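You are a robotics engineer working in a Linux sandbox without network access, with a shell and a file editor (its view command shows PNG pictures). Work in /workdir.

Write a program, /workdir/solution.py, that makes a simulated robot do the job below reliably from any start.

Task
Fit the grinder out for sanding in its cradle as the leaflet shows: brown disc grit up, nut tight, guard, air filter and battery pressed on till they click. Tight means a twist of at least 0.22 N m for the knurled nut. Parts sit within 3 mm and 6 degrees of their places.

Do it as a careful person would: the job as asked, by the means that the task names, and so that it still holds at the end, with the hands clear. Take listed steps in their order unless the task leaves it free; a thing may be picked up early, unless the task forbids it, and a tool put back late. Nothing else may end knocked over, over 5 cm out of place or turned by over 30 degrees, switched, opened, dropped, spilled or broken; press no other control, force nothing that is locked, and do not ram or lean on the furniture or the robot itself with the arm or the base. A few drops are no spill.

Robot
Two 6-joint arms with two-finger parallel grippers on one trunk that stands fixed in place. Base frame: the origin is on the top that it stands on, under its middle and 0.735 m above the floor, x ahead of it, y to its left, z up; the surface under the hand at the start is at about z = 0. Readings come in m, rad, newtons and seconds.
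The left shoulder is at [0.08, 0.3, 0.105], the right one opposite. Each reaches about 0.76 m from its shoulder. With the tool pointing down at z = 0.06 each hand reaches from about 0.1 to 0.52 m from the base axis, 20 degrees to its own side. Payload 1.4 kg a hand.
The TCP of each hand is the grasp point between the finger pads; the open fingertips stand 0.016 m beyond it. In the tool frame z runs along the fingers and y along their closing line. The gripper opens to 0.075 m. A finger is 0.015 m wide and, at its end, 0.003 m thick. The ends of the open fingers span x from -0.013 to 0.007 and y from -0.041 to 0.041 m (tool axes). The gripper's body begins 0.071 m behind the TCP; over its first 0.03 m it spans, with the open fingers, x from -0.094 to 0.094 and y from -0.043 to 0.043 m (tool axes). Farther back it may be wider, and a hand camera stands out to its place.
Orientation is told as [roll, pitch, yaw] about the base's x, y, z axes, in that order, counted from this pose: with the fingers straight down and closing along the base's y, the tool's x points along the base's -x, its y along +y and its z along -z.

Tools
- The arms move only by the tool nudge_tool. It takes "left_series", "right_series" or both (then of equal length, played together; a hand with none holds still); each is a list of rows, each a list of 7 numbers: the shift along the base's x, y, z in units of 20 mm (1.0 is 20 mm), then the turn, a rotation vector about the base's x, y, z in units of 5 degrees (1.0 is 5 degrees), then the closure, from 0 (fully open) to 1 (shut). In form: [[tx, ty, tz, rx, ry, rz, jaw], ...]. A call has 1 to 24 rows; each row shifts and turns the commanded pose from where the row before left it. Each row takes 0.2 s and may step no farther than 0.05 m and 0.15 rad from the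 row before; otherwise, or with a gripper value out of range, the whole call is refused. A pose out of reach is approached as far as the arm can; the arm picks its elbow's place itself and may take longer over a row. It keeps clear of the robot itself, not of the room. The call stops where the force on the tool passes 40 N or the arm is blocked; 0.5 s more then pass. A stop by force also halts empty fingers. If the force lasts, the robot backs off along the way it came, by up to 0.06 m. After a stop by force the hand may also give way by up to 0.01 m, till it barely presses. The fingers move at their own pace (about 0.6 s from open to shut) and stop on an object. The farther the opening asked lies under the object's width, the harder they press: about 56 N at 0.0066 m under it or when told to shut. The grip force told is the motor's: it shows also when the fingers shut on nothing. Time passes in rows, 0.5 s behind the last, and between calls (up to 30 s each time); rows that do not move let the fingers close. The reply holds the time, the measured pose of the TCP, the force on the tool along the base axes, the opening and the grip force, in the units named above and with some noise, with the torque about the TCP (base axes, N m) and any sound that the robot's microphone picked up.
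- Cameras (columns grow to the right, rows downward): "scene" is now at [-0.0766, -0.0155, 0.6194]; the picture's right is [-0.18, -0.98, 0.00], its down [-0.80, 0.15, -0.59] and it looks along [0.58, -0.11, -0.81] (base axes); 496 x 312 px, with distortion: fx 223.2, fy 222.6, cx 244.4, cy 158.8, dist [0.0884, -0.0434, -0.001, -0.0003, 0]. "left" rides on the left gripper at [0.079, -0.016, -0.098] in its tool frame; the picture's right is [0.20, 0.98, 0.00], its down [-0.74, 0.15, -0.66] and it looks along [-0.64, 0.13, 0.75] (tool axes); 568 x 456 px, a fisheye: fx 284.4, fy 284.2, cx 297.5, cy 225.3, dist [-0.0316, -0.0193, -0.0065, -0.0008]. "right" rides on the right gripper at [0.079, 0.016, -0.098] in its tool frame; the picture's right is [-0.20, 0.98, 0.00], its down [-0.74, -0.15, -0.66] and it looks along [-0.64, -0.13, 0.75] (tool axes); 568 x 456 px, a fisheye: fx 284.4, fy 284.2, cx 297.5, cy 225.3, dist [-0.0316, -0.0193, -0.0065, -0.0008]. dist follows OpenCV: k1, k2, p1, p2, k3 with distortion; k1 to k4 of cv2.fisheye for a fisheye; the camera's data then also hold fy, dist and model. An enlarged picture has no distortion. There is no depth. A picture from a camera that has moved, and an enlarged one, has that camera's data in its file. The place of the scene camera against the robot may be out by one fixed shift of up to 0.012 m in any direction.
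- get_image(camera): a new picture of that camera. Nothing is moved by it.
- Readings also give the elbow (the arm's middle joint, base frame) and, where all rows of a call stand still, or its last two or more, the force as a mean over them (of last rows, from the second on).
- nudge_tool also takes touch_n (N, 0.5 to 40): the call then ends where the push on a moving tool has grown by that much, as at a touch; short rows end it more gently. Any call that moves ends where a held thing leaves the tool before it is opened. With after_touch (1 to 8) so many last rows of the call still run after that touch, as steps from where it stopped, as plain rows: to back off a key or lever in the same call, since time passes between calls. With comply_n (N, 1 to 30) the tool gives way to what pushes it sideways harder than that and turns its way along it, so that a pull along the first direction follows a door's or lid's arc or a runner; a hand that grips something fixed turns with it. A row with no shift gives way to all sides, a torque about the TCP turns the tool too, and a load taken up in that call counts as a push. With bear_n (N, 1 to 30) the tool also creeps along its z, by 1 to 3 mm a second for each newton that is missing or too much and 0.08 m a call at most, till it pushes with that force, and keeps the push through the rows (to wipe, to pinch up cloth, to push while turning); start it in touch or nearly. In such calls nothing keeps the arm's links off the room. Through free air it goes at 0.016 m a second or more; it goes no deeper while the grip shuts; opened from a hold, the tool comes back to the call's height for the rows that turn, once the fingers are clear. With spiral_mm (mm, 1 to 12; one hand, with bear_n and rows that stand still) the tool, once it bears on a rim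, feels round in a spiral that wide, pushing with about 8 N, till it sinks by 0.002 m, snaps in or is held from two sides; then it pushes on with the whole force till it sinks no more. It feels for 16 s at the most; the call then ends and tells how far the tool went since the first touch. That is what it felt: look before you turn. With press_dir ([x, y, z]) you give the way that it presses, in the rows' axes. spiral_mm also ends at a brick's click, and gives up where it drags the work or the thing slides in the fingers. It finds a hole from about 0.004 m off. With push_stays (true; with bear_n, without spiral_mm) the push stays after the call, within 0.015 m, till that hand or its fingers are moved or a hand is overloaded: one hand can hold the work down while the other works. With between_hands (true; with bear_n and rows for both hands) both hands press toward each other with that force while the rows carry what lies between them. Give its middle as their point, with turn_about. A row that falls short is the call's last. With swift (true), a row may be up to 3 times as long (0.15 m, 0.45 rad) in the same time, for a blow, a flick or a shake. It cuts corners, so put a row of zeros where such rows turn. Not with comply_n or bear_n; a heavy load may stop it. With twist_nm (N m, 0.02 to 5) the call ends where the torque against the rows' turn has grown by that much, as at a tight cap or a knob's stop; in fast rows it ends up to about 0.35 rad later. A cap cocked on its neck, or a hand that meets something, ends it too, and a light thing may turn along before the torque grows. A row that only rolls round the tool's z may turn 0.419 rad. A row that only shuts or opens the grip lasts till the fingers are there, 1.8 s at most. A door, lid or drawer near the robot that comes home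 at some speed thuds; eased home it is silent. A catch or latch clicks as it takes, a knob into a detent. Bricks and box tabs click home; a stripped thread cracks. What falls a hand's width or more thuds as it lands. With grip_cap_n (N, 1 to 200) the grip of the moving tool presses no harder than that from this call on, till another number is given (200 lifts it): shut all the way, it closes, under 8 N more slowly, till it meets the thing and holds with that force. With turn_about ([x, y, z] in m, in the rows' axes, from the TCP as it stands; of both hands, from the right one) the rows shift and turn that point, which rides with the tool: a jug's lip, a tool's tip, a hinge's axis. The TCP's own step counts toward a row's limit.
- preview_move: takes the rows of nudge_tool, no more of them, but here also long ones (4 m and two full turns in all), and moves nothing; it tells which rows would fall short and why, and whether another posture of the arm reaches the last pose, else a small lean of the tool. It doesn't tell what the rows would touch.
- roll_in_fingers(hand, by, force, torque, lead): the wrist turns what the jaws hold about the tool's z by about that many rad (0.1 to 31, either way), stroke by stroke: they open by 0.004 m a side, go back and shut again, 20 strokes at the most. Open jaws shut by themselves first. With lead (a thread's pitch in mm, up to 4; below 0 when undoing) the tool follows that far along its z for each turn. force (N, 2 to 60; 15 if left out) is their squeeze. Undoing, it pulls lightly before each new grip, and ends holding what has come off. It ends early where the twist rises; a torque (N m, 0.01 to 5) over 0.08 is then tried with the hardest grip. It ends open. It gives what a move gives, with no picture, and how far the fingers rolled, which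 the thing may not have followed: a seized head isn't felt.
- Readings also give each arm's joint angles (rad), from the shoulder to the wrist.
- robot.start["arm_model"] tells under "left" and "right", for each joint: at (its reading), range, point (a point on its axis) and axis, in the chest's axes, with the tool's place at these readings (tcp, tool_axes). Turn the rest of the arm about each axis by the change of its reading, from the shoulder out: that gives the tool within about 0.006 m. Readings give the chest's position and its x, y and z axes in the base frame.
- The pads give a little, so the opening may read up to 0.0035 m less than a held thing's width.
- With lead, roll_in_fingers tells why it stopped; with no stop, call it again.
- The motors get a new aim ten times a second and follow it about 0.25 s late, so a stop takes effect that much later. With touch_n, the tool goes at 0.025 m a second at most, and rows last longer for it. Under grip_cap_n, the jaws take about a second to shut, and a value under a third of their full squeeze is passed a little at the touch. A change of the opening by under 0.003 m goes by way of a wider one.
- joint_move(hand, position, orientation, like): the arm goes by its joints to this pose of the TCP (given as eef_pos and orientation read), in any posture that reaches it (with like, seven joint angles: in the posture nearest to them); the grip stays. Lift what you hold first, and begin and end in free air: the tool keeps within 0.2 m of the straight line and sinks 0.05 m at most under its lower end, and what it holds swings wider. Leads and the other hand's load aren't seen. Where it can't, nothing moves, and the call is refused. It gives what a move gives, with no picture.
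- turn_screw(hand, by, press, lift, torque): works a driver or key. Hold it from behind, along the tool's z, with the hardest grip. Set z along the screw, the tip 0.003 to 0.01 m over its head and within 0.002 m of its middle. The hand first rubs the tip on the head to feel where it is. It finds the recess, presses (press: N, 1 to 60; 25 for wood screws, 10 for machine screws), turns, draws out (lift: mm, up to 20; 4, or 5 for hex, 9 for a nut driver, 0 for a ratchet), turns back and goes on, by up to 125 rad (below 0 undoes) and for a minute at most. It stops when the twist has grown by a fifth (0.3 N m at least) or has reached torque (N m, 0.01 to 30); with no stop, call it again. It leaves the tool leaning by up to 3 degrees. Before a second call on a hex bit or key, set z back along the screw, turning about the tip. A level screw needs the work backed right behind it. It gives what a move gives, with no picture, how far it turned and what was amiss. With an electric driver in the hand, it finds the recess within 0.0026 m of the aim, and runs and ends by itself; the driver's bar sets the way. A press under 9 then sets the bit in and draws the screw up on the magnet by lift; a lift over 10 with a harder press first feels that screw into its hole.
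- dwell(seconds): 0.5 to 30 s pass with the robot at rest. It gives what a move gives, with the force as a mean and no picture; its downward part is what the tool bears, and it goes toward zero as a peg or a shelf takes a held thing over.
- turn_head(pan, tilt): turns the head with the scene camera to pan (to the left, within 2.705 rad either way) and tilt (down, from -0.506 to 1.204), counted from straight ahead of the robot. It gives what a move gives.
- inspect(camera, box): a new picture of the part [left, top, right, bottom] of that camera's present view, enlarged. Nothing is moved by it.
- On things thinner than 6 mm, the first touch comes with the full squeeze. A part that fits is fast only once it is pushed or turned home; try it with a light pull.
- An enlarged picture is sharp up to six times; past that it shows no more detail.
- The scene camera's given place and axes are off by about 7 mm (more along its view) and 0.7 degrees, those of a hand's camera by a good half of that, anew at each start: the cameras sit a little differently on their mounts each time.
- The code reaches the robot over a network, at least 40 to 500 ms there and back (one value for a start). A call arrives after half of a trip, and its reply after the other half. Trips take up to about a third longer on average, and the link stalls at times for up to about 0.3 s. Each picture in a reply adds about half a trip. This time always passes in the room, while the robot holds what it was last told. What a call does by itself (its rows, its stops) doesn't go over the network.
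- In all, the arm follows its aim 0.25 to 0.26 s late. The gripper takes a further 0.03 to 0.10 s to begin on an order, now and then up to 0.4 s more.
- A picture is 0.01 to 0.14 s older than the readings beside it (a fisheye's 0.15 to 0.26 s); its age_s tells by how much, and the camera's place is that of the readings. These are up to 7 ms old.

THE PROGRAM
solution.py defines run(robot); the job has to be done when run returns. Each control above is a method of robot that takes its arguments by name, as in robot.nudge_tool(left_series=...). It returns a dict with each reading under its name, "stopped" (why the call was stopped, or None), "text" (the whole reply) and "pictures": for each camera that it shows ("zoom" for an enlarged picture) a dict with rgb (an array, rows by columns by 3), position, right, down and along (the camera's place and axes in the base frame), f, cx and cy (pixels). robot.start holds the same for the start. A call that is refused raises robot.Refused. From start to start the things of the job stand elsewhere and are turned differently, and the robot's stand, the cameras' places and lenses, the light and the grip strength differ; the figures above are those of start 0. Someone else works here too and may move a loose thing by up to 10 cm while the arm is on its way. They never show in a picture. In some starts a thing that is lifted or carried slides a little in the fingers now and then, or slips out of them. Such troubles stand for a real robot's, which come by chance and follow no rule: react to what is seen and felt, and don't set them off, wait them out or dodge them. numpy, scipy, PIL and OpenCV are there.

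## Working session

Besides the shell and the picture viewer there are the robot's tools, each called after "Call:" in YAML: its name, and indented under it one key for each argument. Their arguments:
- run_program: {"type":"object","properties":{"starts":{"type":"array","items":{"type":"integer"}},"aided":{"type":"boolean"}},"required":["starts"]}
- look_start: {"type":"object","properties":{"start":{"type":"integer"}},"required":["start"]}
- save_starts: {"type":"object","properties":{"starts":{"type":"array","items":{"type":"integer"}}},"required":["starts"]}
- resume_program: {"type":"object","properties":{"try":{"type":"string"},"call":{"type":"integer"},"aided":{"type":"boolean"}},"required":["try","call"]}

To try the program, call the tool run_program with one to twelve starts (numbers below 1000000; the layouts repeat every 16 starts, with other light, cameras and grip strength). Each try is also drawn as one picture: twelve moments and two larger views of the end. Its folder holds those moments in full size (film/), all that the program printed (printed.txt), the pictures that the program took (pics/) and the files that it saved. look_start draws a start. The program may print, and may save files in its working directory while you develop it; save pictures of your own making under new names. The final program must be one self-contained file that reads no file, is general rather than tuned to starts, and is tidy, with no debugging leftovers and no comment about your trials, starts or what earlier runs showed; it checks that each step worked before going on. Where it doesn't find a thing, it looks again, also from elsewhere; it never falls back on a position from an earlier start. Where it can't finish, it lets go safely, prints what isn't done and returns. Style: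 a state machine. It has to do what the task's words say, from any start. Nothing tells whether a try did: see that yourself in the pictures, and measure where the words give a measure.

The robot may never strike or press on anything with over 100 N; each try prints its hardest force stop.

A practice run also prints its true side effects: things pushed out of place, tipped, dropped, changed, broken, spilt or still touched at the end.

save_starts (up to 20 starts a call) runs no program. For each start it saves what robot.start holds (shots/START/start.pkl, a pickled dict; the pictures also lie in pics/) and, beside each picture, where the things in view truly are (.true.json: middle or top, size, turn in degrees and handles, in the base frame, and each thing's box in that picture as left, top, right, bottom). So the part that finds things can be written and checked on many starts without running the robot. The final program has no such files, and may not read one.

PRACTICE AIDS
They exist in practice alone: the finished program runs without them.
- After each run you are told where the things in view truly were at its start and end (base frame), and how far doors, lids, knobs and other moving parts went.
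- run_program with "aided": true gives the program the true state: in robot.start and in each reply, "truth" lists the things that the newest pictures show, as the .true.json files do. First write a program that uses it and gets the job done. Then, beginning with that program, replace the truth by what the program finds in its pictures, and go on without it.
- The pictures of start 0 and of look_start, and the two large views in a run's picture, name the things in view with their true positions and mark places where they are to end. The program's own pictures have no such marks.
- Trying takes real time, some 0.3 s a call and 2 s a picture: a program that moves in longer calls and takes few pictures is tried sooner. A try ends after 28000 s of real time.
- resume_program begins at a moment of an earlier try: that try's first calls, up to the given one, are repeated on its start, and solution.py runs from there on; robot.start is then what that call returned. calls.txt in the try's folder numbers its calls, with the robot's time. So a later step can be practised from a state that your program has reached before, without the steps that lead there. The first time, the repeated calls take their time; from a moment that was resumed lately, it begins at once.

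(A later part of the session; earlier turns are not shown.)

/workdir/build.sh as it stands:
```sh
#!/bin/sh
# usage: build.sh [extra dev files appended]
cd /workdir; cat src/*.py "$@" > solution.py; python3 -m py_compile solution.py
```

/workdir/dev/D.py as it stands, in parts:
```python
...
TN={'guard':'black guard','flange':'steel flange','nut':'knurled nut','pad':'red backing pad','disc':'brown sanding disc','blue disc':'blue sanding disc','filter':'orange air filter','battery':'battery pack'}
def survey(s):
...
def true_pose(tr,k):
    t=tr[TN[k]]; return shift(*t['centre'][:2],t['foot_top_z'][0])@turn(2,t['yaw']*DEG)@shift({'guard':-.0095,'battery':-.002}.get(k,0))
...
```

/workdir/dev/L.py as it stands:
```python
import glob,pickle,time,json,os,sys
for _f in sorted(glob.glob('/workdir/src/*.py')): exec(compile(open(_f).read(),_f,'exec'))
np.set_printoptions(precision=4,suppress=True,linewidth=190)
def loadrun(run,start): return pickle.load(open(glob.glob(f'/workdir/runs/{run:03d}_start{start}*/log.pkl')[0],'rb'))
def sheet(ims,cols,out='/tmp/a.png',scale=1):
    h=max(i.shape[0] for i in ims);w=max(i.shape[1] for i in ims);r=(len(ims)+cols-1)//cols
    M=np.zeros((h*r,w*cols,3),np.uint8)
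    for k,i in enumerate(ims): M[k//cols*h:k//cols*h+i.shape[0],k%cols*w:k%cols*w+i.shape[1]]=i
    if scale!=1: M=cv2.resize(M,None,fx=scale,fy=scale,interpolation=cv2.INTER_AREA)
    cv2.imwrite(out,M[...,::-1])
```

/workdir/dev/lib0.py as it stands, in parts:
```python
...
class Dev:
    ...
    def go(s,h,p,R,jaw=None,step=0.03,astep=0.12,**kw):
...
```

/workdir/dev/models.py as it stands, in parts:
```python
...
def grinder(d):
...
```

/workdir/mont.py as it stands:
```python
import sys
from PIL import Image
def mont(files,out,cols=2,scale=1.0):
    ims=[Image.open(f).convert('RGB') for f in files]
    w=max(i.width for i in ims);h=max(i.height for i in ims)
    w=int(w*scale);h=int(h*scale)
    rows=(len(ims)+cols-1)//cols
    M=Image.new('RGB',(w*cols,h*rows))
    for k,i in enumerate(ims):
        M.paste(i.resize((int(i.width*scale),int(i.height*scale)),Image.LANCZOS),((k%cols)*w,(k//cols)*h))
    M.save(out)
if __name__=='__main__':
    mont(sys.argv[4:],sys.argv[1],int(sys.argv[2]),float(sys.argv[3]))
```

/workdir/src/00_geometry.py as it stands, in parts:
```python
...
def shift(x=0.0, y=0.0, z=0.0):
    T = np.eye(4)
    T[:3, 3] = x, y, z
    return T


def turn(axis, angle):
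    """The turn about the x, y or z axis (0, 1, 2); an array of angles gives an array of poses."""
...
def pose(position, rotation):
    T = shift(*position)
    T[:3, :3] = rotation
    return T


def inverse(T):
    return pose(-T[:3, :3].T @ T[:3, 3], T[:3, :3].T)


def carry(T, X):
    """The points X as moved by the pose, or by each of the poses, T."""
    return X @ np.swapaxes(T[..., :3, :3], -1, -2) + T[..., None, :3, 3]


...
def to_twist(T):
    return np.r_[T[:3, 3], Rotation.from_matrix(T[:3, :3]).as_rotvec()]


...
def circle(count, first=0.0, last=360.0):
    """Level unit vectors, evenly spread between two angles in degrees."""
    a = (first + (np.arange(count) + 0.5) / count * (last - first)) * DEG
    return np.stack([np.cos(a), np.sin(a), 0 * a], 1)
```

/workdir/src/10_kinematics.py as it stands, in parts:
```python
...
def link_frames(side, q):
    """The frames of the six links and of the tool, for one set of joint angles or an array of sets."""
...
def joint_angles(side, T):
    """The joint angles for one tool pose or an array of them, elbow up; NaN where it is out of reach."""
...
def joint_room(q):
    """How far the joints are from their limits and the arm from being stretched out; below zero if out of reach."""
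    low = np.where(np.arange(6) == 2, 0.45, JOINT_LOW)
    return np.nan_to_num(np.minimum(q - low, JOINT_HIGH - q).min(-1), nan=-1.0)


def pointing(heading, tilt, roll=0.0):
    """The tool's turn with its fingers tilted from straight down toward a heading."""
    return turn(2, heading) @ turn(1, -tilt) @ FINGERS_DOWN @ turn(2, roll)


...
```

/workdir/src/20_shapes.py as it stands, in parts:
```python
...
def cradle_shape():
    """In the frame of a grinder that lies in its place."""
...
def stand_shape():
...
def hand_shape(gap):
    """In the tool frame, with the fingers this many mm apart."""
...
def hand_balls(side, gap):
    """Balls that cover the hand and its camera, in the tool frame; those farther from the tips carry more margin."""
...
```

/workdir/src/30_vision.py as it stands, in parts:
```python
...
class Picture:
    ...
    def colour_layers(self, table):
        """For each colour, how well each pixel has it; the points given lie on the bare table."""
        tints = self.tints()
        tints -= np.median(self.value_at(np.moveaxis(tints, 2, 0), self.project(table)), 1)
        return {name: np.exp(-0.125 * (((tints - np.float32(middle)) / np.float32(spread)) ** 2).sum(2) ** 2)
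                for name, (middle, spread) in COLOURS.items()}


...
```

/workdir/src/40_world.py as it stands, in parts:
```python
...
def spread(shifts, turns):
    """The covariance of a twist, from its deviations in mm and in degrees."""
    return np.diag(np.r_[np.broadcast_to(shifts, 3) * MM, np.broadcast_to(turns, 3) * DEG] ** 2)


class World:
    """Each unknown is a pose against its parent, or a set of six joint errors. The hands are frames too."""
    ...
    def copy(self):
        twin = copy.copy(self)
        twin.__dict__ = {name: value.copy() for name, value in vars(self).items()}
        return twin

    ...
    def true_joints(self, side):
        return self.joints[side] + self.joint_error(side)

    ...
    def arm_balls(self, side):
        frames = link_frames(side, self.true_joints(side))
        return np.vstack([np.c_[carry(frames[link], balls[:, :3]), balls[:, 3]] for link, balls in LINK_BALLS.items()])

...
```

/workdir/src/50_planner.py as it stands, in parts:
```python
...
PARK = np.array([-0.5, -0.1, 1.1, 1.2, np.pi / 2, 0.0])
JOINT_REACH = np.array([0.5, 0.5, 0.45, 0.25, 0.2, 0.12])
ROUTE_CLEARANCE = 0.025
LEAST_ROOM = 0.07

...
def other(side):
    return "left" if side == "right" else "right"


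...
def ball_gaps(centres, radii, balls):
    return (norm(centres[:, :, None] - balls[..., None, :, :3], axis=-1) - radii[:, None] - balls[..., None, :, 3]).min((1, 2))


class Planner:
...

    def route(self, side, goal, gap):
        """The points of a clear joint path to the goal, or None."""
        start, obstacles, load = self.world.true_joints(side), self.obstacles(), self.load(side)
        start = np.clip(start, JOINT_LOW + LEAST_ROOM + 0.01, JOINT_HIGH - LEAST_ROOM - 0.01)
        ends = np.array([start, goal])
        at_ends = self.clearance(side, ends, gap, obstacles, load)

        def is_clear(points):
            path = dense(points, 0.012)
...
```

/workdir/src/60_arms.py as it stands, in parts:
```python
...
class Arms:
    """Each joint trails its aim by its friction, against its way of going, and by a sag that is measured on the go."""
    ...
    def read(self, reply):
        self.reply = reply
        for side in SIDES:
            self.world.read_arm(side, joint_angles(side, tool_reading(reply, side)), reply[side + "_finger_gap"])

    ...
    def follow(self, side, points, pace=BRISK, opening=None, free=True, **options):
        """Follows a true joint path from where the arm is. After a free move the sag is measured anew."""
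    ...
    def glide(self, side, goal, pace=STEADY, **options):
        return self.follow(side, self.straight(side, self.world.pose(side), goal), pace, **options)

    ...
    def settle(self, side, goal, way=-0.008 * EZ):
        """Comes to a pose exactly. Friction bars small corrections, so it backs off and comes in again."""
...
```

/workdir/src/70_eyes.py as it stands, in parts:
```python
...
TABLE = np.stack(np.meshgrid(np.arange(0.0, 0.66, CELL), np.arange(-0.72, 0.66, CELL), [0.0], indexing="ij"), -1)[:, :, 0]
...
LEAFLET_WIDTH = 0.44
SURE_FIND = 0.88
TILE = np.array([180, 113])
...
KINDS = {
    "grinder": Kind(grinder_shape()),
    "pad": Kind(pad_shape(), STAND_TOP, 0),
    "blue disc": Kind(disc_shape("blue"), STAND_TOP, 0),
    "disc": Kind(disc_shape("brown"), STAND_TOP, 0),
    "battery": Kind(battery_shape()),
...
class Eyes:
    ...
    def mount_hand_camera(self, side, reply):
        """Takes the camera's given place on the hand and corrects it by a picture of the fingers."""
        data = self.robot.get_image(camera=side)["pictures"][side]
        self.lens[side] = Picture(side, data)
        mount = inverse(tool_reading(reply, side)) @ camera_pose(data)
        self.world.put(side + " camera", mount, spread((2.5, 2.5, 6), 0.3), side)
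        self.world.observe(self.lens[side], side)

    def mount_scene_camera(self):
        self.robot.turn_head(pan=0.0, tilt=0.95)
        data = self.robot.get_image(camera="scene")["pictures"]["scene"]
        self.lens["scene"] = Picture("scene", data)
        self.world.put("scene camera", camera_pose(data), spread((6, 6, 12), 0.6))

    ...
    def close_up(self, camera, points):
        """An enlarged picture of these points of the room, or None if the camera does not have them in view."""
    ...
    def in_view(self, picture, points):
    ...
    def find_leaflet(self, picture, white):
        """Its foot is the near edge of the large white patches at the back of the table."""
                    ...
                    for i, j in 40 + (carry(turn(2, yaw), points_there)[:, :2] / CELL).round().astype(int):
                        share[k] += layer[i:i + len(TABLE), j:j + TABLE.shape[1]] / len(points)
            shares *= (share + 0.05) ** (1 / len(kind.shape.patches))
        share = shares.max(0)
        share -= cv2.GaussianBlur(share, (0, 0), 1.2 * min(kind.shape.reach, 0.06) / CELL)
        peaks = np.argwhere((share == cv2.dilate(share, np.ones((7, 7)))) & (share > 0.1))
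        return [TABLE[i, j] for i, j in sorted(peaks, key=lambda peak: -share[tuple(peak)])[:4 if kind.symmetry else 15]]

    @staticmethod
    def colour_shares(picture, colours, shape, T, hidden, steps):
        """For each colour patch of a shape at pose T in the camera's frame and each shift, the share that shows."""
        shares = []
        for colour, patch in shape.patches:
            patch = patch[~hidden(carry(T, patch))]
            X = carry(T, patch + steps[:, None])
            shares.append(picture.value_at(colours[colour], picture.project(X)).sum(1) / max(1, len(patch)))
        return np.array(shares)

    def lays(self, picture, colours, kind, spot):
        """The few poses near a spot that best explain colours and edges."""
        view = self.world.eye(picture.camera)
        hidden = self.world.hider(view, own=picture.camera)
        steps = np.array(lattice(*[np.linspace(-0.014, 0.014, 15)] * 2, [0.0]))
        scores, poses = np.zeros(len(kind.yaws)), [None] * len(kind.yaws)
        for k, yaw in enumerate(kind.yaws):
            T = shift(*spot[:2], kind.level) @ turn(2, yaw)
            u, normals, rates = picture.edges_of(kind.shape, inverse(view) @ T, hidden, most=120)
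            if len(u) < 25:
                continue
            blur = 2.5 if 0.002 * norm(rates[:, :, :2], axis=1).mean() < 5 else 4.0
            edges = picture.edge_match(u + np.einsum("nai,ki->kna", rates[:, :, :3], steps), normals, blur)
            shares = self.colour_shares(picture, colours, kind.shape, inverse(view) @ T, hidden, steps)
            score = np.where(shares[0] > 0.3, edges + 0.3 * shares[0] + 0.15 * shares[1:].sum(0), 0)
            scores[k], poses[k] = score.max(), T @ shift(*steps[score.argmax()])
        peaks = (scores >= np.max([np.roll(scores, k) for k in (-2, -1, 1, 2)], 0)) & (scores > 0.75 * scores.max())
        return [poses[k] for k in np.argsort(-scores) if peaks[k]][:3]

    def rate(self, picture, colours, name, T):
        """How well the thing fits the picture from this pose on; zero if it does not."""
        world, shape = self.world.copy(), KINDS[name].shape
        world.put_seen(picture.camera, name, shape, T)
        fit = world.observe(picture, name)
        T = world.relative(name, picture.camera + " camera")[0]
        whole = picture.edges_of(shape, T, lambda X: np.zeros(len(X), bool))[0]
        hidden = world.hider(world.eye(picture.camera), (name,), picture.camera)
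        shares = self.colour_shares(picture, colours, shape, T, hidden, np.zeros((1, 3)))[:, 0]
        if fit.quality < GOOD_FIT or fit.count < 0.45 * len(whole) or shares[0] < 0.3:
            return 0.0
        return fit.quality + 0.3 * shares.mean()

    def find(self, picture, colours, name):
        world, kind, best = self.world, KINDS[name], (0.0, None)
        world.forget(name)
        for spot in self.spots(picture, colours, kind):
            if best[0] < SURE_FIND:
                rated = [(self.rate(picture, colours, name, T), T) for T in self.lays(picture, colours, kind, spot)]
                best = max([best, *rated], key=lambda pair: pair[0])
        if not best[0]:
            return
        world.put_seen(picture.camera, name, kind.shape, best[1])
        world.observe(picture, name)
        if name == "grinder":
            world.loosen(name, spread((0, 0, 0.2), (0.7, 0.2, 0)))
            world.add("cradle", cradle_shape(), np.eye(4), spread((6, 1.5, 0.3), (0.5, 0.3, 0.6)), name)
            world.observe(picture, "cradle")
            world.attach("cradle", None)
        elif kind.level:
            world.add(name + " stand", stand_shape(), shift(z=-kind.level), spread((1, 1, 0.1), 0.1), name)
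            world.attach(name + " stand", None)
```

```bash
cd /workdir; python3 - <<'E'
s=open('src/70_eyes.py').read()
s=s.replace("SURE_FIND = 0.88","FAIR_FIND, SURE_FIND = 0.83, 0.95").replace("        if not best[0]:\n","        if best[0] < FAIR_FIND:\n")
open('src/70_eyes.py','w').write(s)
s=open('src/50_planner.py').read()
a=s.index('    @staticmethod\n    def distance'); b=s.index('    def route(')
s=s[:a]+'''    @staticmethod
    def distance(X, radii, obstacles, close=False):
        """The least distance of each set of balls. In close work, that of the fingers counts several times."""
        distance = X[..., 2] + 0.004 * close
        for shape, T in obstacles:
            near = norm(X - carry(T, shape.middle[None]), axis=-1) < shape.reach + radii + ROUTE_CLEARANCE
            matters = np.broadcast_to(radii + ROUTE_CLEARANCE, near.shape)[near]
            distance[near] = np.minimum(distance[near], shape.distance(carry(inverse(T), X[near]), matters))
        return ((distance - radii) * np.interp(radii, (0.002, 0.012), (1 + 3 * close, 1))).min(-1)

    def clearance(self, side, Q, gap, obstacles, load=None, close=False):
        """For each set of joint angles, the arm's least distance from everything; -1 where it is out of reach."""
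        result = np.full(len(Q), -1.0)
        reached = np.flatnonzero(joint_room(Q) > LEAST_ROOM)
        hand = hand_balls(side, round(gap / MM))
        far_hand = np.r_[carry(self.world.pose(other(side)), np.array([[0, 0, -0.07]]))[0], 0.12]
        far_arm = np.vstack([self.world.arm_balls(other(side)), far_hand])
        for part in np.split(reached, range(300, len(reached), 300)) if len(reached) else ():
            frames = link_frames(side, Q[part])
            groups = {link: carry(frames[link], balls[:, :3]) for link, balls in {**LINK_BALLS, 6: hand}.items()}
            X = np.concatenate([groups[link] for link in (2, 3, 4, 6)], 1)
            radii = np.concatenate([LINK_BALLS[2], LINK_BALLS[3], LINK_BALLS[4], hand])[:, 3]
            least = np.minimum(self.distance(X, radii, obstacles, close), ball_gaps(X[:, ::3], radii[::3], far_arm))
            own = np.concatenate([np.insert(groups[link], 3, LINK_BALLS[link][:, 3], 2) for link in (1, 2)], 1)
            least = np.minimum(least, ball_gaps(groups[6][:, ::-12], hand[::-12, 3], own) + 0.012)
            if load is not None:
                least = np.minimum(least, self.distance(carry(frames[6], load), np.zeros(len(load)), obstacles, close))
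            result[part] = np.minimum(least, ROUTE_CLEARANCE)
        return result

    def ease(self, side, tools, gaps, obstacles):
        """For each row of tool poses, from 0 (cannot be passed through) to 1 (with room to spare everywhere)."""
        Q = joint_angles(side, tools)
        gaps = np.broadcast_to(gaps, Q.shape[:2])
        ease = np.clip((joint_room(Q).min(1) - LEAST_ROOM) / AMPLE_ROOM, 0, 1)
        for k, gap in product(range(Q.shape[1]), np.unique(gaps)):
            rows = (ease > 0) & (gaps[:, k] == gap)
            clearance = self.clearance(side, Q[rows, k], gap, obstacles, close=True)
            ease[rows] = np.clip(clearance / AMPLE_CLEARANCE, 0, ease[rows])
        return ease

'''+s[b:]
s=s.replace("ROUTE_CLEARANCE = 0.025\nLEAST_ROOM = 0.07","ROUTE_CLEARANCE, AMPLE_CLEARANCE = 0.025, 0.018\nLEAST_ROOM, AMPLE_ROOM = 0.07, 0.2")
open('src/50_planner.py','w').write(s)
E
cat > src/80_parts.py <<'E'
# ---------------------------------------------------------------------------------------------------------------------
# The parts: how they can be held, where they belong, and the choice among the holds
# ---------------------------------------------------------------------------------------------------------------------

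SPINDLE_TOP = 0.164
HOVER = 0.055
TILTS = (-15, 0, 10, 18, 25, 32, 39, 46)


@dataclass
class Grip:
    """The tool's pose in a thing's frame as the jaws begin to close (tool) and once it is lifted (held)."""
    tool: np.ndarray
    held: np.ndarray
    width: float
    opening: float
    cost: float
    fit_for_work: bool = True


def side_grip(at, heading, tilt, width, opening, cost=0.0, fit_for_work=True):
    """Upright fingers whose lowest corners flank the point at; mm and degrees."""
    t = tilt * DEG
    behind, above = 1.5 + 0.13 * tilt, 16 * np.cos(t) + 5.5 * abs(np.sin(t))
    tool = shift(*np.array(at) * MM) @ turn(2, heading * DEG) @ shift(-behind * MM, 0, above * MM) @ pointing(0, t)
    return Grip(tool, tool, width * MM, opening * MM, cost + abs(tilt - 25) / 200, fit_for_work)


def ring_grips(width, tips):
    """Across a flat round part; those that fall short of its middle serve to draw it out of a tight place."""
    return ([side_grip((0, 0, tips), 0, tilt, width, width + 16) for tilt in TILTS]
            + [side_grip((-short, 0, tips), 0, tilt, width - short ** 2 / 20, width + 10, short / 25, False)
               for short, tilt in product((5, 9), (39, 46))])


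def guard_grips():
    return [side_grip(57 * circle(1, at, at)[0] + 32 * EZ, at + across, tilt, 2, 24)
            for at, across, tilt in product(range(-72, 73, 18), (-90, 90), TILTS)]


def filter_grips():
    return ([side_grip((0, 0, 25), 0, tilt, 56.8, 75) for tilt in TILTS]
            + [side_grip((0, 0, 34), 90, tilt, 41.8, 60, 0.2, False) for tilt in TILTS])


def battery_grips():
    return ([side_grip((4, 0, 74), heading, tilt, 62.6, 75) for heading, tilt in product((0, 180), TILTS)]
            + [side_grip((5.5, 0, 83), heading, tilt, 44.1, 56, 0.15) for heading, tilt in product((-90, 90), TILTS)])


def rim_grips(height, thickness):
    """One finger over a disc's rim and one under it. Near the table the hand has to dip, and the disc dips with it."""
    grips = []
    for dip, slant, roll in product((0, 8, 16, 24, 32), (-60, -30, 0, 30, 60), (-90, 90)):
        pinch = shift(-0.042, 0, height * MM) @ turn(2, slant * DEG)
        tool, held = (pinch @ pointing(0, (90 - angle) * DEG, roll * DEG) @ shift(z=-0.009) for angle in (dip, 0))
        grips.append(Grip(tool, held, thickness * MM, (thickness + 22) * MM, dip / 60 + abs(slant) / 600))
    return grips


@dataclass
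class Part:
    """seat: its place on the grinder. Heights of its origin there: where it first touches, and where it is let go."""
    title: str
    seat: np.ndarray
    entry: float
    release: float
    grips: list
    clicks: bool = False

    def at(self, height):
        return shift(*self.seat[:2], height)


PARTS = {
    "guard": Part("guard", np.array([0, 0, 0.106]), 0.1217, 0.107, guard_grips(), True),
    "flange": Part("steel flange", np.array([0, 0, 0.1218]), SPINDLE_TOP, 0.126, ring_grips(38, 1.0)),
    "pad": Part("backing pad", np.array([0, 0, 0.1296]), SPINDLE_TOP, 0.133, rim_grips(14, 7.5)),
    "disc": Part("brown disc", np.array([0, 0, 0.1476]), SPINDLE_TOP, 0.157, rim_grips(0.5, 1)),
    "nut": Part("knurled nut", np.array([0, 0, 0.1487]), SPINDLE_TOP, 0.161, ring_grips(39, 2.5)),
    "filter": Part("air filter", np.array([0.152, 0, 0.0583]), 0.0987, 0.059, filter_grips(), True),
    "battery": Part("battery", np.array([0.2404, 0, 0.028]), 0.0981, 0.029, battery_grips(), True),
}


@dataclass
class Take:
    """A hand's way to a thing: the grip, with the thing's frame spun by one of its symmetries, and the way in."""
    side: str
    grip: Grip
    spin: np.ndarray
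    way: np.ndarray
    score: float

    def tool(self, T, back=0.0):
        return T @ self.spin @ shift(*-back * self.way) @ self.grip.tool


def spins_of(name):
    count = KINDS[name].symmetry or 24
    return turn(2, np.arange(count) * 2 * np.pi / count)


def raised(heights):
    return np.array([shift(z=height) for height in heights])


class Chooser:
    def __init__(self, world, planner):
        self.world, self.planner = world, planner

    def seat_ease(self, name, side, held, grip):
        """For each spin of the part, how easily this hold brings it to its seat and lets go there."""
        part, top = PARTS[name], max(PARTS[name].entry, SPINDLE_TOP if name == "guard" else 0)
        heights = np.r_[part.release, (part.release + top) / 2, top, top + 0.022]
        poses = self.world.pose("grinder") @ part.at(0) @ spins_of(name)[:, None] @ raised(heights) @ held
        tools = np.concatenate([poses[:, :1], poses, poses[:, :1] @ shift(z=-0.03)], 1)
        freed = min(grip.opening, grip.width + 0.008)
        return self.planner.ease(side, tools, [freed, *[grip.width] * 4, freed], self.planner.obstacles((name,)))

    def seat_eases(self, name):
        return {side: [grip.fit_for_work and self.seat_ease(name, side, grip.held, grip).max() for grip in PARTS[name].grips]
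                for side in SIDES}

    def takes(self, name, T, seat_eases=None):
        """The ways to take the part from pose T, the best first; with seat_eases, those that also bring it home."""
        obstacles, takes = self.planner.obstacles((name,)) + [(KINDS[name].shape, T)], []
        for side in SIDES:
            options = [Take(side, grip, spin, way, seat_eases[side][k] if seat_eases else 1.0)
                       for k, grip in enumerate(PARTS[name].grips) if not seat_eases or seat_eases[side][k] > 0
                       for spin in spins_of(name) for way in (grip.tool[:3, 2], -EZ)[:1 if KINDS[name].level else 2]]
            if not options:
                continue
            tools = np.array([[take.tool(T, back * HOVER) for back in (0, 0.25, 0.55, 1)] for take in options])
            for take, ease in zip(options, self.planner.ease(side, tools, [[t.grip.opening] for t in options], obstacles)):
                if ease > 0:
                    take.score = min(ease, take.score) + 0.1 * (ease + take.score) - take.grip.cost
                    takes.append(take)
        return sorted(takes, key=lambda take: -take.score)


E
cat >> dev/D.py <<'E'
def layout(s,done=()):
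    W,pic,tr=survey(s); W.joints={h:PARK.copy() for h in SIDES}
    for n in 'left','right': pass
    E=Eyes(None,W); X,shown=E.in_view(pic,TABLE[::3,::3]); E.find_leaflet(pic,pic.colour_layers(X[shown])['white'])
    g=tr['cordless grinder']['centre']; G=shift(0.36,g[1]+0.096)@turn(2,-np.pi/2); C=spread(1,1)
    W.add('grinder',KINDS['grinder'].shape,G,C); W.add('cradle',cradle_shape(),G,C)
    for k in TN:
        T=true_pose(tr,k); W.add(k,KINDS[k].shape,T,C)
        if KINDS[k].level: W.add(k+' stand',stand_shape(),shift(*T[:2,3]),C)
    return W
def describe(W,name,t):
    T=t.tool(W.pose(name)); z=T[:3,2]; x=T[:3,0]
    tilt=np.arccos(-z[2])/DEG; head=np.arctan2(*(z[1::-1] if tilt>1 else -x[1::-1]))/DEG
    return f"{t.side[0]} h{head:.0f} t{tilt:.0f}{'v' if t.way[2]==-1 else ''}{'' if t.grip.fit_for_work else ' S'} {t.score:.2f}"
E
cat > /tmp/b.py <<'E'
exec(open('/workdir/dev/D.py').read())
for s in map(int,sys.argv[1:]):
    W=layout(s); P=Planner(W); C=Chooser(W,P); out=[]; t0=time.time()
    for name,part in PARTS.items():
        se=C.seat_eases(name); ts=C.takes(name,W.pose(name),se)
        o=f"{name[:4]} [{max(se['left']):.1f},{max(se['right']):.1f}] "+(describe(W,name,ts[0]) if ts else '-')
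        if not ts or ts[0].score<0.4:
            ts=C.takes(name,W.pose(name)); o+=' / '+(describe(W,name,ts[0]) if ts else 'NONE')
        out.append(o); W.value[name]=W.pose('grinder')@shift(*part.seat)
    print(s-16,round(time.time()-t0),' | '.join(out))
E
export OMP_NUM_THREADS=1; python3 /tmp/b.py 16 17 18 19 20 21 22 23 > /tmp/o1 & python3 /tmp/b.py 24 25 26 27 28 29 30 31 > /tmp/o2; wait; cat /tmp/o1 /tmp/o2
```

```text
0 19 guar [1.0,1.0] r h-125 t39v 0.44 | flan [1.0,1.0] r h80 t25 1.20 | pad [1.0,0.6] l h-75 t58 0.67 | disc [0.0,0.0] - / l h-90 t58 -0.14 | nut [1.0,1.0] l h-106 t32 0.44 | filt [0.0,1.0] r h-135 t15 0.35 / l h-135 t32 1.17 | batt [0.0,0.5] - / r h4 t25 1.20
1 18 guar [1.0,1.0] l h-119 t46 0.31 / r h-65 t18v 0.67 | flan [1.0,1.0] r h63 t39 0.06 / r h63 t39v S 0.34 | pad [0.9,0.1] l h-60 t58 0.04 / r h45 t82 1.02 | disc [0.0,0.0] - / l h-75 t58 -0.23 | nut [1.0,1.0] r h83 t32 1.17 | filt [0.0,1.0] r h14 t25v 1.16 | batt [0.0,0.5] r h-54 t46v 0.29 / r h-54 t25 1.20
2 14 guar [1.0,1.0] r h32 t39 1.13 | flan [1.0,1.0] l h-11 t25 1.20 | pad [0.9,0.1] l h-60 t58 0.04 / r h45 t66 0.42 | disc [0.0,0.0] - / l h-75 t58 -0.23 | nut [1.0,1.0] r h95 t39 1.04 | filt [0.0,1.0] - / l h20 t39v S 0.93 | batt [0.0,0.5] - / r h68 t39 1.13
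3 16 guar [1.0,1.0] - / l h-82 t25 1.20 | flan [1.0,1.0] - / NONE | pad [0.9,0.1] l h-60 t58 0.04 / r h60 t82 0.97 | disc [0.0,0.0] - / l h-75 t58 -0.23 | nut [1.0,1.0] r h98 t46 0.61 | filt [0.0,1.0] r h142 t39 1.09 | batt [0.0,0.5] r h58 t25 0.44
4 16 guar [1.0,1.0] r h108 t39 1.13 | flan [1.0,1.0] l h8 t39v 0.95 | pad [0.9,0.1] l h-60 t58 0.04 / r h45 t82 1.02 | disc [0.0,0.0] - / l h-75 t58 -0.23 | nut [1.0,1.0] r h-61 t32 1.17 | filt [0.0,1.0] r h2 t32 1.13 | batt [0.0,0.5] r h87 t32v 0.39 / r h-3 t18 1.17
5 21 guar [1.0,1.0] r h-85 t46v 0.09 / r h5 t25 1.20 | flan [1.0,1.0] l h12 t39 1.13 | pad [0.9,0.1] l h-60 t58 0.04 / r h45 t66 0.42 | disc [0.0,0.0] - / l h-75 t58 -0.23 | nut [1.0,1.0] l h-123 t25v 1.20 | filt [0.0,1.0] r h92 t25 1.16 | batt [0.0,0.5] - / r h64 t25 1.20
6 21 guar [1.0,1.0] r h74 t39v 0.19 / r h2 t25 1.20 | flan [1.0,1.0] l h-168 t25v 1.20 | pad [0.9,0.1] l h-60 t58 0.04 / r h60 t74 0.57 | disc [0.0,0.0] - / l h-75 t58 -0.23 | nut [1.0,1.0] l h-10 t32 1.17 | filt [0.0,1.0] r h145 t18 0.63 | batt [0.0,0.5] r h77 t46v 0.29 / r h-13 t25 1.20
7 17 guar [1.0,1.0] - / r h-73 t25 1.20 | flan [1.0,1.0] - / NONE | pad [0.9,0.1] l h-60 t58 0.04 / r h45 t82 1.02 | disc [0.0,0.0] - / l h-75 t58 -0.23 | nut [1.0,1.0] r h69 t32 1.17 | filt [0.0,1.0] r h-46 t25v 1.16 | batt [0.0,0.5] r h-10 t46 0.29 / r h-10 t25 1.20
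8 20 guar [1.0,1.0] l h-111 t32 1.17 | flan [1.0,1.0] l h37 t32v 1.17 | pad [0.9,0.1] l h-60 t58 0.04 / r h45 t82 1.02 | disc [0.0,0.0] - / l h-75 t58 -0.23 | nut [1.0,1.0] - / NONE | filt [0.0,1.0] r h-34 t46v 0.92 | batt [0.0,0.5] r h-4 t46 0.29 / r h-4 t25 1.20
9 15 guar [1.0,1.0] r h73 t39v 0.08 / r h19 t25 1.20 | flan [1.0,1.0] - / NONE | pad [0.9,0.1] l h-60 t58 0.04 / r h45 t82 1.02 | disc [0.0,0.0] - / l h-75 t58 -0.23 | nut [1.0,1.0] r h14 t32 1.17 | filt [0.0,1.0] r h-79 t25 1.16 | batt [0.0,0.5] - / r h61 t25 1.20
10 14 guar [1.0,0.0] - / r h24 t25v 1.19 | flan [1.0,0.1] l h-103 t25 1.20 | pad [0.7,0.0] l h-30 t66 0.05 / r h60 t90 0.31 | disc [0.0,0.0] - / l h-60 t58 -0.37 | nut [1.0,0.9] - / NONE | filt [0.0,1.0] r h53 t32 1.13 | batt [0.5,1.0] - / r h50 t25 1.05
11 16 guar [1.0,1.0] - / r h-72 t25 1.20 | flan [1.0,1.0] l h-66 t25 1.20 | pad [0.6,0.0] l h-45 t66 0.15 / r h60 t82 0.91 | disc [0.0,0.0] - / l h-60 t58 -0.37 | nut [1.0,1.0] l h-42 t25 1.20 | filt [0.0,1.0] r h104 t25 1.16 | batt [0.1,1.0] r h41 t25 0.47
12 20 guar [1.0,1.0] r h-61 t46v 0.31 / r h-25 t25 1.20 | flan [1.0,1.0] l h-161 t32v 1.17 | pad [0.9,0.1] l h-60 t58 0.04 / r h45 t82 1.02 | disc [0.0,0.0] - / l h-75 t58 -0.23 | nut [1.0,1.0] l h-11 t32 1.17 | filt [0.0,1.0] r h-17 t25 1.16 | batt [0.0,0.5] r h-51 t39 0.37 / r h39 t25 1.20
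13 14 guar [1.0,1.0] r h11 t39v 0.67 | flan [1.0,1.0] l h-103 t25 1.20 | pad [0.9,0.1] l h-60 t58 0.04 / r h45 t82 0.49 | disc [0.0,0.0] - / l h-75 t58 -0.23 | nut [1.0,1.0] r h-44 t32 1.17 | filt [0.0,1.0] r h104 t18v 0.46 | batt [0.0,0.5] r h136 t25v 0.10 / r h46 t25 1.20
14 22 guar [1.0,1.0] r h-18 t32 1.17 | flan [1.0,1.0] - / r h64 t10 0.06 | pad [1.0,0.8] l h-75 t58 0.67 | disc [0.0,0.0] - / l h-90 t74 0.58 | nut [1.0,1.0] r h-45 t25 1.20 | filt [0.0,0.1] r h110 t15 -0.04 / l h-70 t25 1.20 | batt [0.0,0.5] - / r h-84 t39 1.13
15 15 guar [1.0,1.0] r h-34 t32 1.17 | flan [1.0,1.0] r h10 t25 1.20 | pad [1.0,0.8] l h-75 t58 0.67 | disc [0.0,0.0] - / l h-90 t74 0.58 | nut [1.0,1.0] r h-52 t25 1.20 | filt [0.0,0.1] r h148 t15 -0.11 / r h-122 t0v S 0.34 | batt [0.0,0.5] r h31 t46v 0.29 / r h-59 t25 1.20
```

```bash
cd /workdir; cat > dev/tail0.py <<'E'

# ======================================= development harness =======================================
import pickle, time, os, sys, traceback
np.set_printoptions(precision=2, suppress=True, linewidth=200)
class Logged:
    def __init__(s, robot):
        s._r, s.log, s.start, s.Refused, s.n, s.truth = robot, [], robot.start, robot.Refused, 0, {}
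        s._add('start', {}, robot.start)
    def _add(s, name, kw, r):
        d = {k: v for k, v in r.items()}
        d['pictures'] = {c: dict(p) for c, p in r.get('pictures', {}).items()}
        s.log.append((name, kw, d))
        for t in r.get('truth') or []: s.truth[t['name']] = t
    def __getattr__(s, name):
        def call(**kw):
            r = getattr(s._r, name)(**kw); s.n += 1; s._add(name, kw, r)
            return r
        return call
    def save(s):
        pickle.dump(s.log, open('log.pkl', 'wb'))
E
cat > dev/x1.py <<'E'
def run(robot):
    R=Logged(robot); W=World(); A=Arms(R,W); E=Eyes(R,W)
    try:
        for h in SIDES: E.mount_hand_camera(h,R.start)
        for h in SIDES: A.follow(h,[np.r_[W.joints[h][0],PARK[1:]]])
        E.mount_scene_camera()
        for k,(h,t,r,gap) in enumerate(((-30,70,0,.05),(-30,70,90,.05),(-30,70,-90,.05),(-60,60,45,.0),(-20,100,0,.075))):
            T=shift(0.36,0.12,0.33)@pointing(h*DEG,t*DEG,r*DEG); q=joint_angles('left',T); print(q,joint_room(q))
            A.follow('left',[q],opening=gap); print(to_twist(inverse(T)@W.pose('left'))*1000,A.sag['left']*1000)
            if k==0:
                c=np.array([0.33,-0.06,0.36]); 
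                T2=shift(*c)@pointing(90*DEG,75*DEG); q=joint_angles('right',T2); print(q,joint_room(q)); A.follow('right',[q])
            P=carry(W.pose('left'),hand_shape(75).skin)
            E.close_up('scene',P); E.close_up('right',P)
        # repeatability of settle
        A.follow('right',[PARK])
        rng=np.random.default_rng(0)
        T0=shift(0.36,0.09,0.24)@pointing(-35*DEG,35*DEG); A.follow('left',[joint_angles('left',shift(z=.03)@T0)])
        for k in range(14):
            T=shift(*rng.normal(0,.002,3))@T0
            A.settle('left',T); e=(W.pose('left')[:3,3]-T[:3,3])*1000
            o=f"settle {e} q {(W.true_joints('left')-joint_angles('left',T))*1000}"
            if k%2:
                for j in range(2):
                    T=shift(z=-.008)@T; A.glide('left',T,SLOW); o+=f" down {(W.pose('left')[:3,3]-T[:3,3])*1000}"
            print(o)
        print(A.reply['text'])
    finally: R.save()
E
./build.sh dev/tail0.py dev/x1.py
```

```text
(no output)
```

Call:
run_program:
  starts: [2]
  aided: true

```text
start 2: the program ran to its end; ended at 148 s after 55 calls; force stops 0; side effects: none; picture: runs/009_start2/film.png
truly, at the start (base frame, m): steel flange middle [0.266, -0.083, 0.004], turned -161.0 degrees; red backing pad middle [0.28, 0.24, 0.069], turned -90.0 degrees; brown sanding disc middle [0.42, 0.24, 0.061], turned -90.0 degrees; black guard middle [0.259, -0.251, 0.027], turned -76.0 degrees; knurled nut middle [0.465, 0.019, 0.007], turned 35.0 degrees; orange air filter middle [0.257, 0.081, 0.022], turned 110.0 degrees; battery pack middle [0.512, -0.233, 0.05], turned 68.0 degrees; blue sanding disc middle [0.36, 0.37, 0.061], turned -90.0 degrees; cordless grinder middle [0.411, -0.006, 0.096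], turned -90.0 degrees; torch middle [0.67, 0.44, 0.022], turned -102.0 degrees; lid middle [0.67, -0.47, 0.153], turned -80.0 degrees; penetrating oil can middle [0.67, -0.47, 0.081], turned -80.0 degrees; leaflet middle [0.636, 0.059, 0.133], turned -85.0 degrees
truly, at the end (base frame, m): steel flange middle [0.266, -0.083, 0.004], turned -161.0 degrees; red backing pad middle [0.28, 0.24, 0.069], turned -90.0 degrees; brown sanding disc middle [0.42, 0.24, 0.061], turned -90.0 degrees; black guard middle [0.259, -0.251, 0.027], turned -76.0 degrees; knurled nut middle [0.465, 0.019, 0.007], turned 35.0 degrees; orange air filter middle [0.257, 0.081, 0.022], turned 110.0 degrees; battery pack middle [0.512, -0.233, 0.05], turned 68.0 degrees; cordless grinder middle [0.411, -0.006, 0.096], turned -90.0 degrees; leaflet middle [0.636, 0.059, 0.133], turned -85.0 degrees; blue sanding disc middle [0.36, 0.37, 0.061], turned -90.0 degrees; lid middle [0.67, -0.47, 0.153], turned -80.0 degrees; penetrating oil can middle [0.67, -0.47, 0.081], turned -80.0 degrees
0.43  1.39  1.5 ] 0.5559500605774144
[-1.05  0.69 -0.15  7.27  1.05  3.57] [ 6.23  8.1  -6.39 -7.46  9.84 -0.41]
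[ 0.38 -0.28  1.57  0.91  1.01 -1.16] 0.6240026839566499
[ 0.98  0.12  4.34  5.57  3.24 -5.19] [-0.81 -3.6  -5.09 -2.    3.46 -6.52]
[ 0.72 -0.65  2.4  -0.36  1.93 -0.07] 0.6546362321618422
[-5.49  1.37 -2.35 -4.56 -5.23  3.65] [ -5.14   9.59   4.68 -18.71  -4.97   0.14]
settle [ 1.65 -1.04 -0.98] q [ -0.2   15.02 -15.47   9.32  -1.02  -4.4 ]
settle [-0.11 -0.73 -0.32] q [ 1.8   2.66 -2.22  1.42  1.24  4.65] down [0.19 1.97 1.08] down [-0.11  0.37  1.28]
settle [ 1.59  0.21 -1.69] q [-2.19 11.02 -8.18  6.01  0.62 -3.62]
settle [-0.27 -0.05  0.62] q [-0.84 -4.97  4.75 -4.94 -3.68 -2.45] down [-0.77 -0.55 -0.88] down [-0.07 -0.25  0.02]
settle [0.65 0.34 1.09] q [-2.88  2.74 -7.39  4.49 -2.58 -0.83]
settle [-0.54 -1.01 -0.07] q [ 4.39 -2.67  4.42 -4.86  3.31  1.83] down [ 0.26  0.89 -1.17] down [-0.44 -1.11  1.93]
settle [-0.72 -0.69 -1.34] q [ 2.5  -3.96 10.33 -7.52  1.22  6.03]
settle [ 0.57 -0.67 -0.9 ] q [-0.56  3.79 -0.97 -0.95 -2.97 -1.39] down [-0.03  1.13  0.8 ] down [-0.43 -0.57  1.4 ]
settle [ 0.29  1.01 -2.11] q [ -1.95  -8.59  19.73 -15.29  -0.25  -7.41]
settle [-1.26 -0.58 -0.14] q [ 3.89  2.07 -3.66  6.47  2.12  3.1 ] down [1.94 2.02 0.36] down [ 1.34  1.02 -0.44]
settle [ 0.32  1.42 -0.58] q [-1.65  1.92 -1.61  4.6   5.38  3.48]
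settle [0.32 0.57 1.39] q [-0.37 -0.26 -4.73  2.84  2.55 -2.04] down [-1.18 -1.53 -1.21] down [ 0.22 -0.83  0.19]
settle [-0.59  0.76  0.13] q [-2.03 -3.48  3.11  0.23 -3.24 -1.78]
settle [ 0.61  0.52 -0.33] q [-1.72 -0.91  2.88 -3.11 -1.09 -7.25] down [-0.49 -0.88 -0.03] down [ 0.51 -0.88 -0.43]
clock: 147.8
left_eef_pos: [0.3635, 0.0866, 0.2266]
left_orientation: [-0.007, -0.607, -0.602]
left_force: [4.0, -4.0, 5.5]
left_wrist_torque: [0.07, 0.09, 0.07]
left_finger_gap: 0.0751
left_gripper_force: 0.1
left_joint angles: [0.611, 0.04, 0.0, 1.447, 1.047, 1.567, 0.007]
left_elbow: [0.085, 0.2836, 0.3687]
right_eef_pos: [0.3481, -0.4609, 0.3836]
right_orientation: [0.005, -0.967, -0.513]
right_force: [0.0, -0.8, -0.8]
right_wrist_torque: [-0.04, -0.04, 0.05]
right_finger_gap: 0.0749
right_gripper_force: 0.1
right_joint angles: [-0.511, -0.113, 0.0, 1.077, 1.211, 1.567, 0.002]
right_elbow: [0.0497, -0.2953, 0.3676]
left joints allow a turn about the tool's z of: [2.094, -2.094]
chest position: [0.0001, -0.0003, 0.105]
chest axes: [[1.0, 0.0, 0.0], [0.0, 1.0, 0.0], [0.0, 0.0, 1.0]]
head pan, tilt: [0.002, 0.949]
```

```bash
cd /workdir; head -8 runs/009_start2/printed.txt; ls runs/009_start2/pics | grep png; python3 mont.py /tmp/a.png 4 0.8 $(ls runs/009_start2/pics/*zoom.png runs/009_start2/pics/0[1-9]*right.png 2>/dev/null | sort)
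```

```text
[ 0.55 -0.42  1.79  0.55  1.6   0.01] 0.9843658749169477
[ 1.31 -2.49  0.78  4.48  6.67 -6.15] [ -6.9    2.18  -2.14  -4.29 -11.89  -7.98]
[ 0.32 -0.04  1.34  0.97  0.41 -0.66] 0.37892065416515464
[ 0.78 -0.51  2.01  0.43  1.81 -1.48] 0.5766228978465464
[ 0.05  2.28 -0.74 -3.26 -8.17 -0.23] [-0.57  3.36  4.42 -7.46  1.9  -5.01]
[ 0.33 -0.52  2.02  0.43  1.39  1.5 ] 0.5559500605774144
[-1.05  0.69 -0.15  7.27  1.05  3.57] [ 6.23  8.1  -6.39 -7.46  9.84 -0.41]
[ 0.38 -0.28  1.57  0.91  1.01 -1.16] 0.6240026839566499
000_left.png
000_right.png
000_scene.png
001_left.png
002_right.png
007_scene.png
011_zoom.png
012_zoom.png
015_zoom.png
016_zoom.png
020_zoom.png
021_zoom.png
025_zoom.png
026_zoom.png
029_zoom.png
030_zoom.png
```

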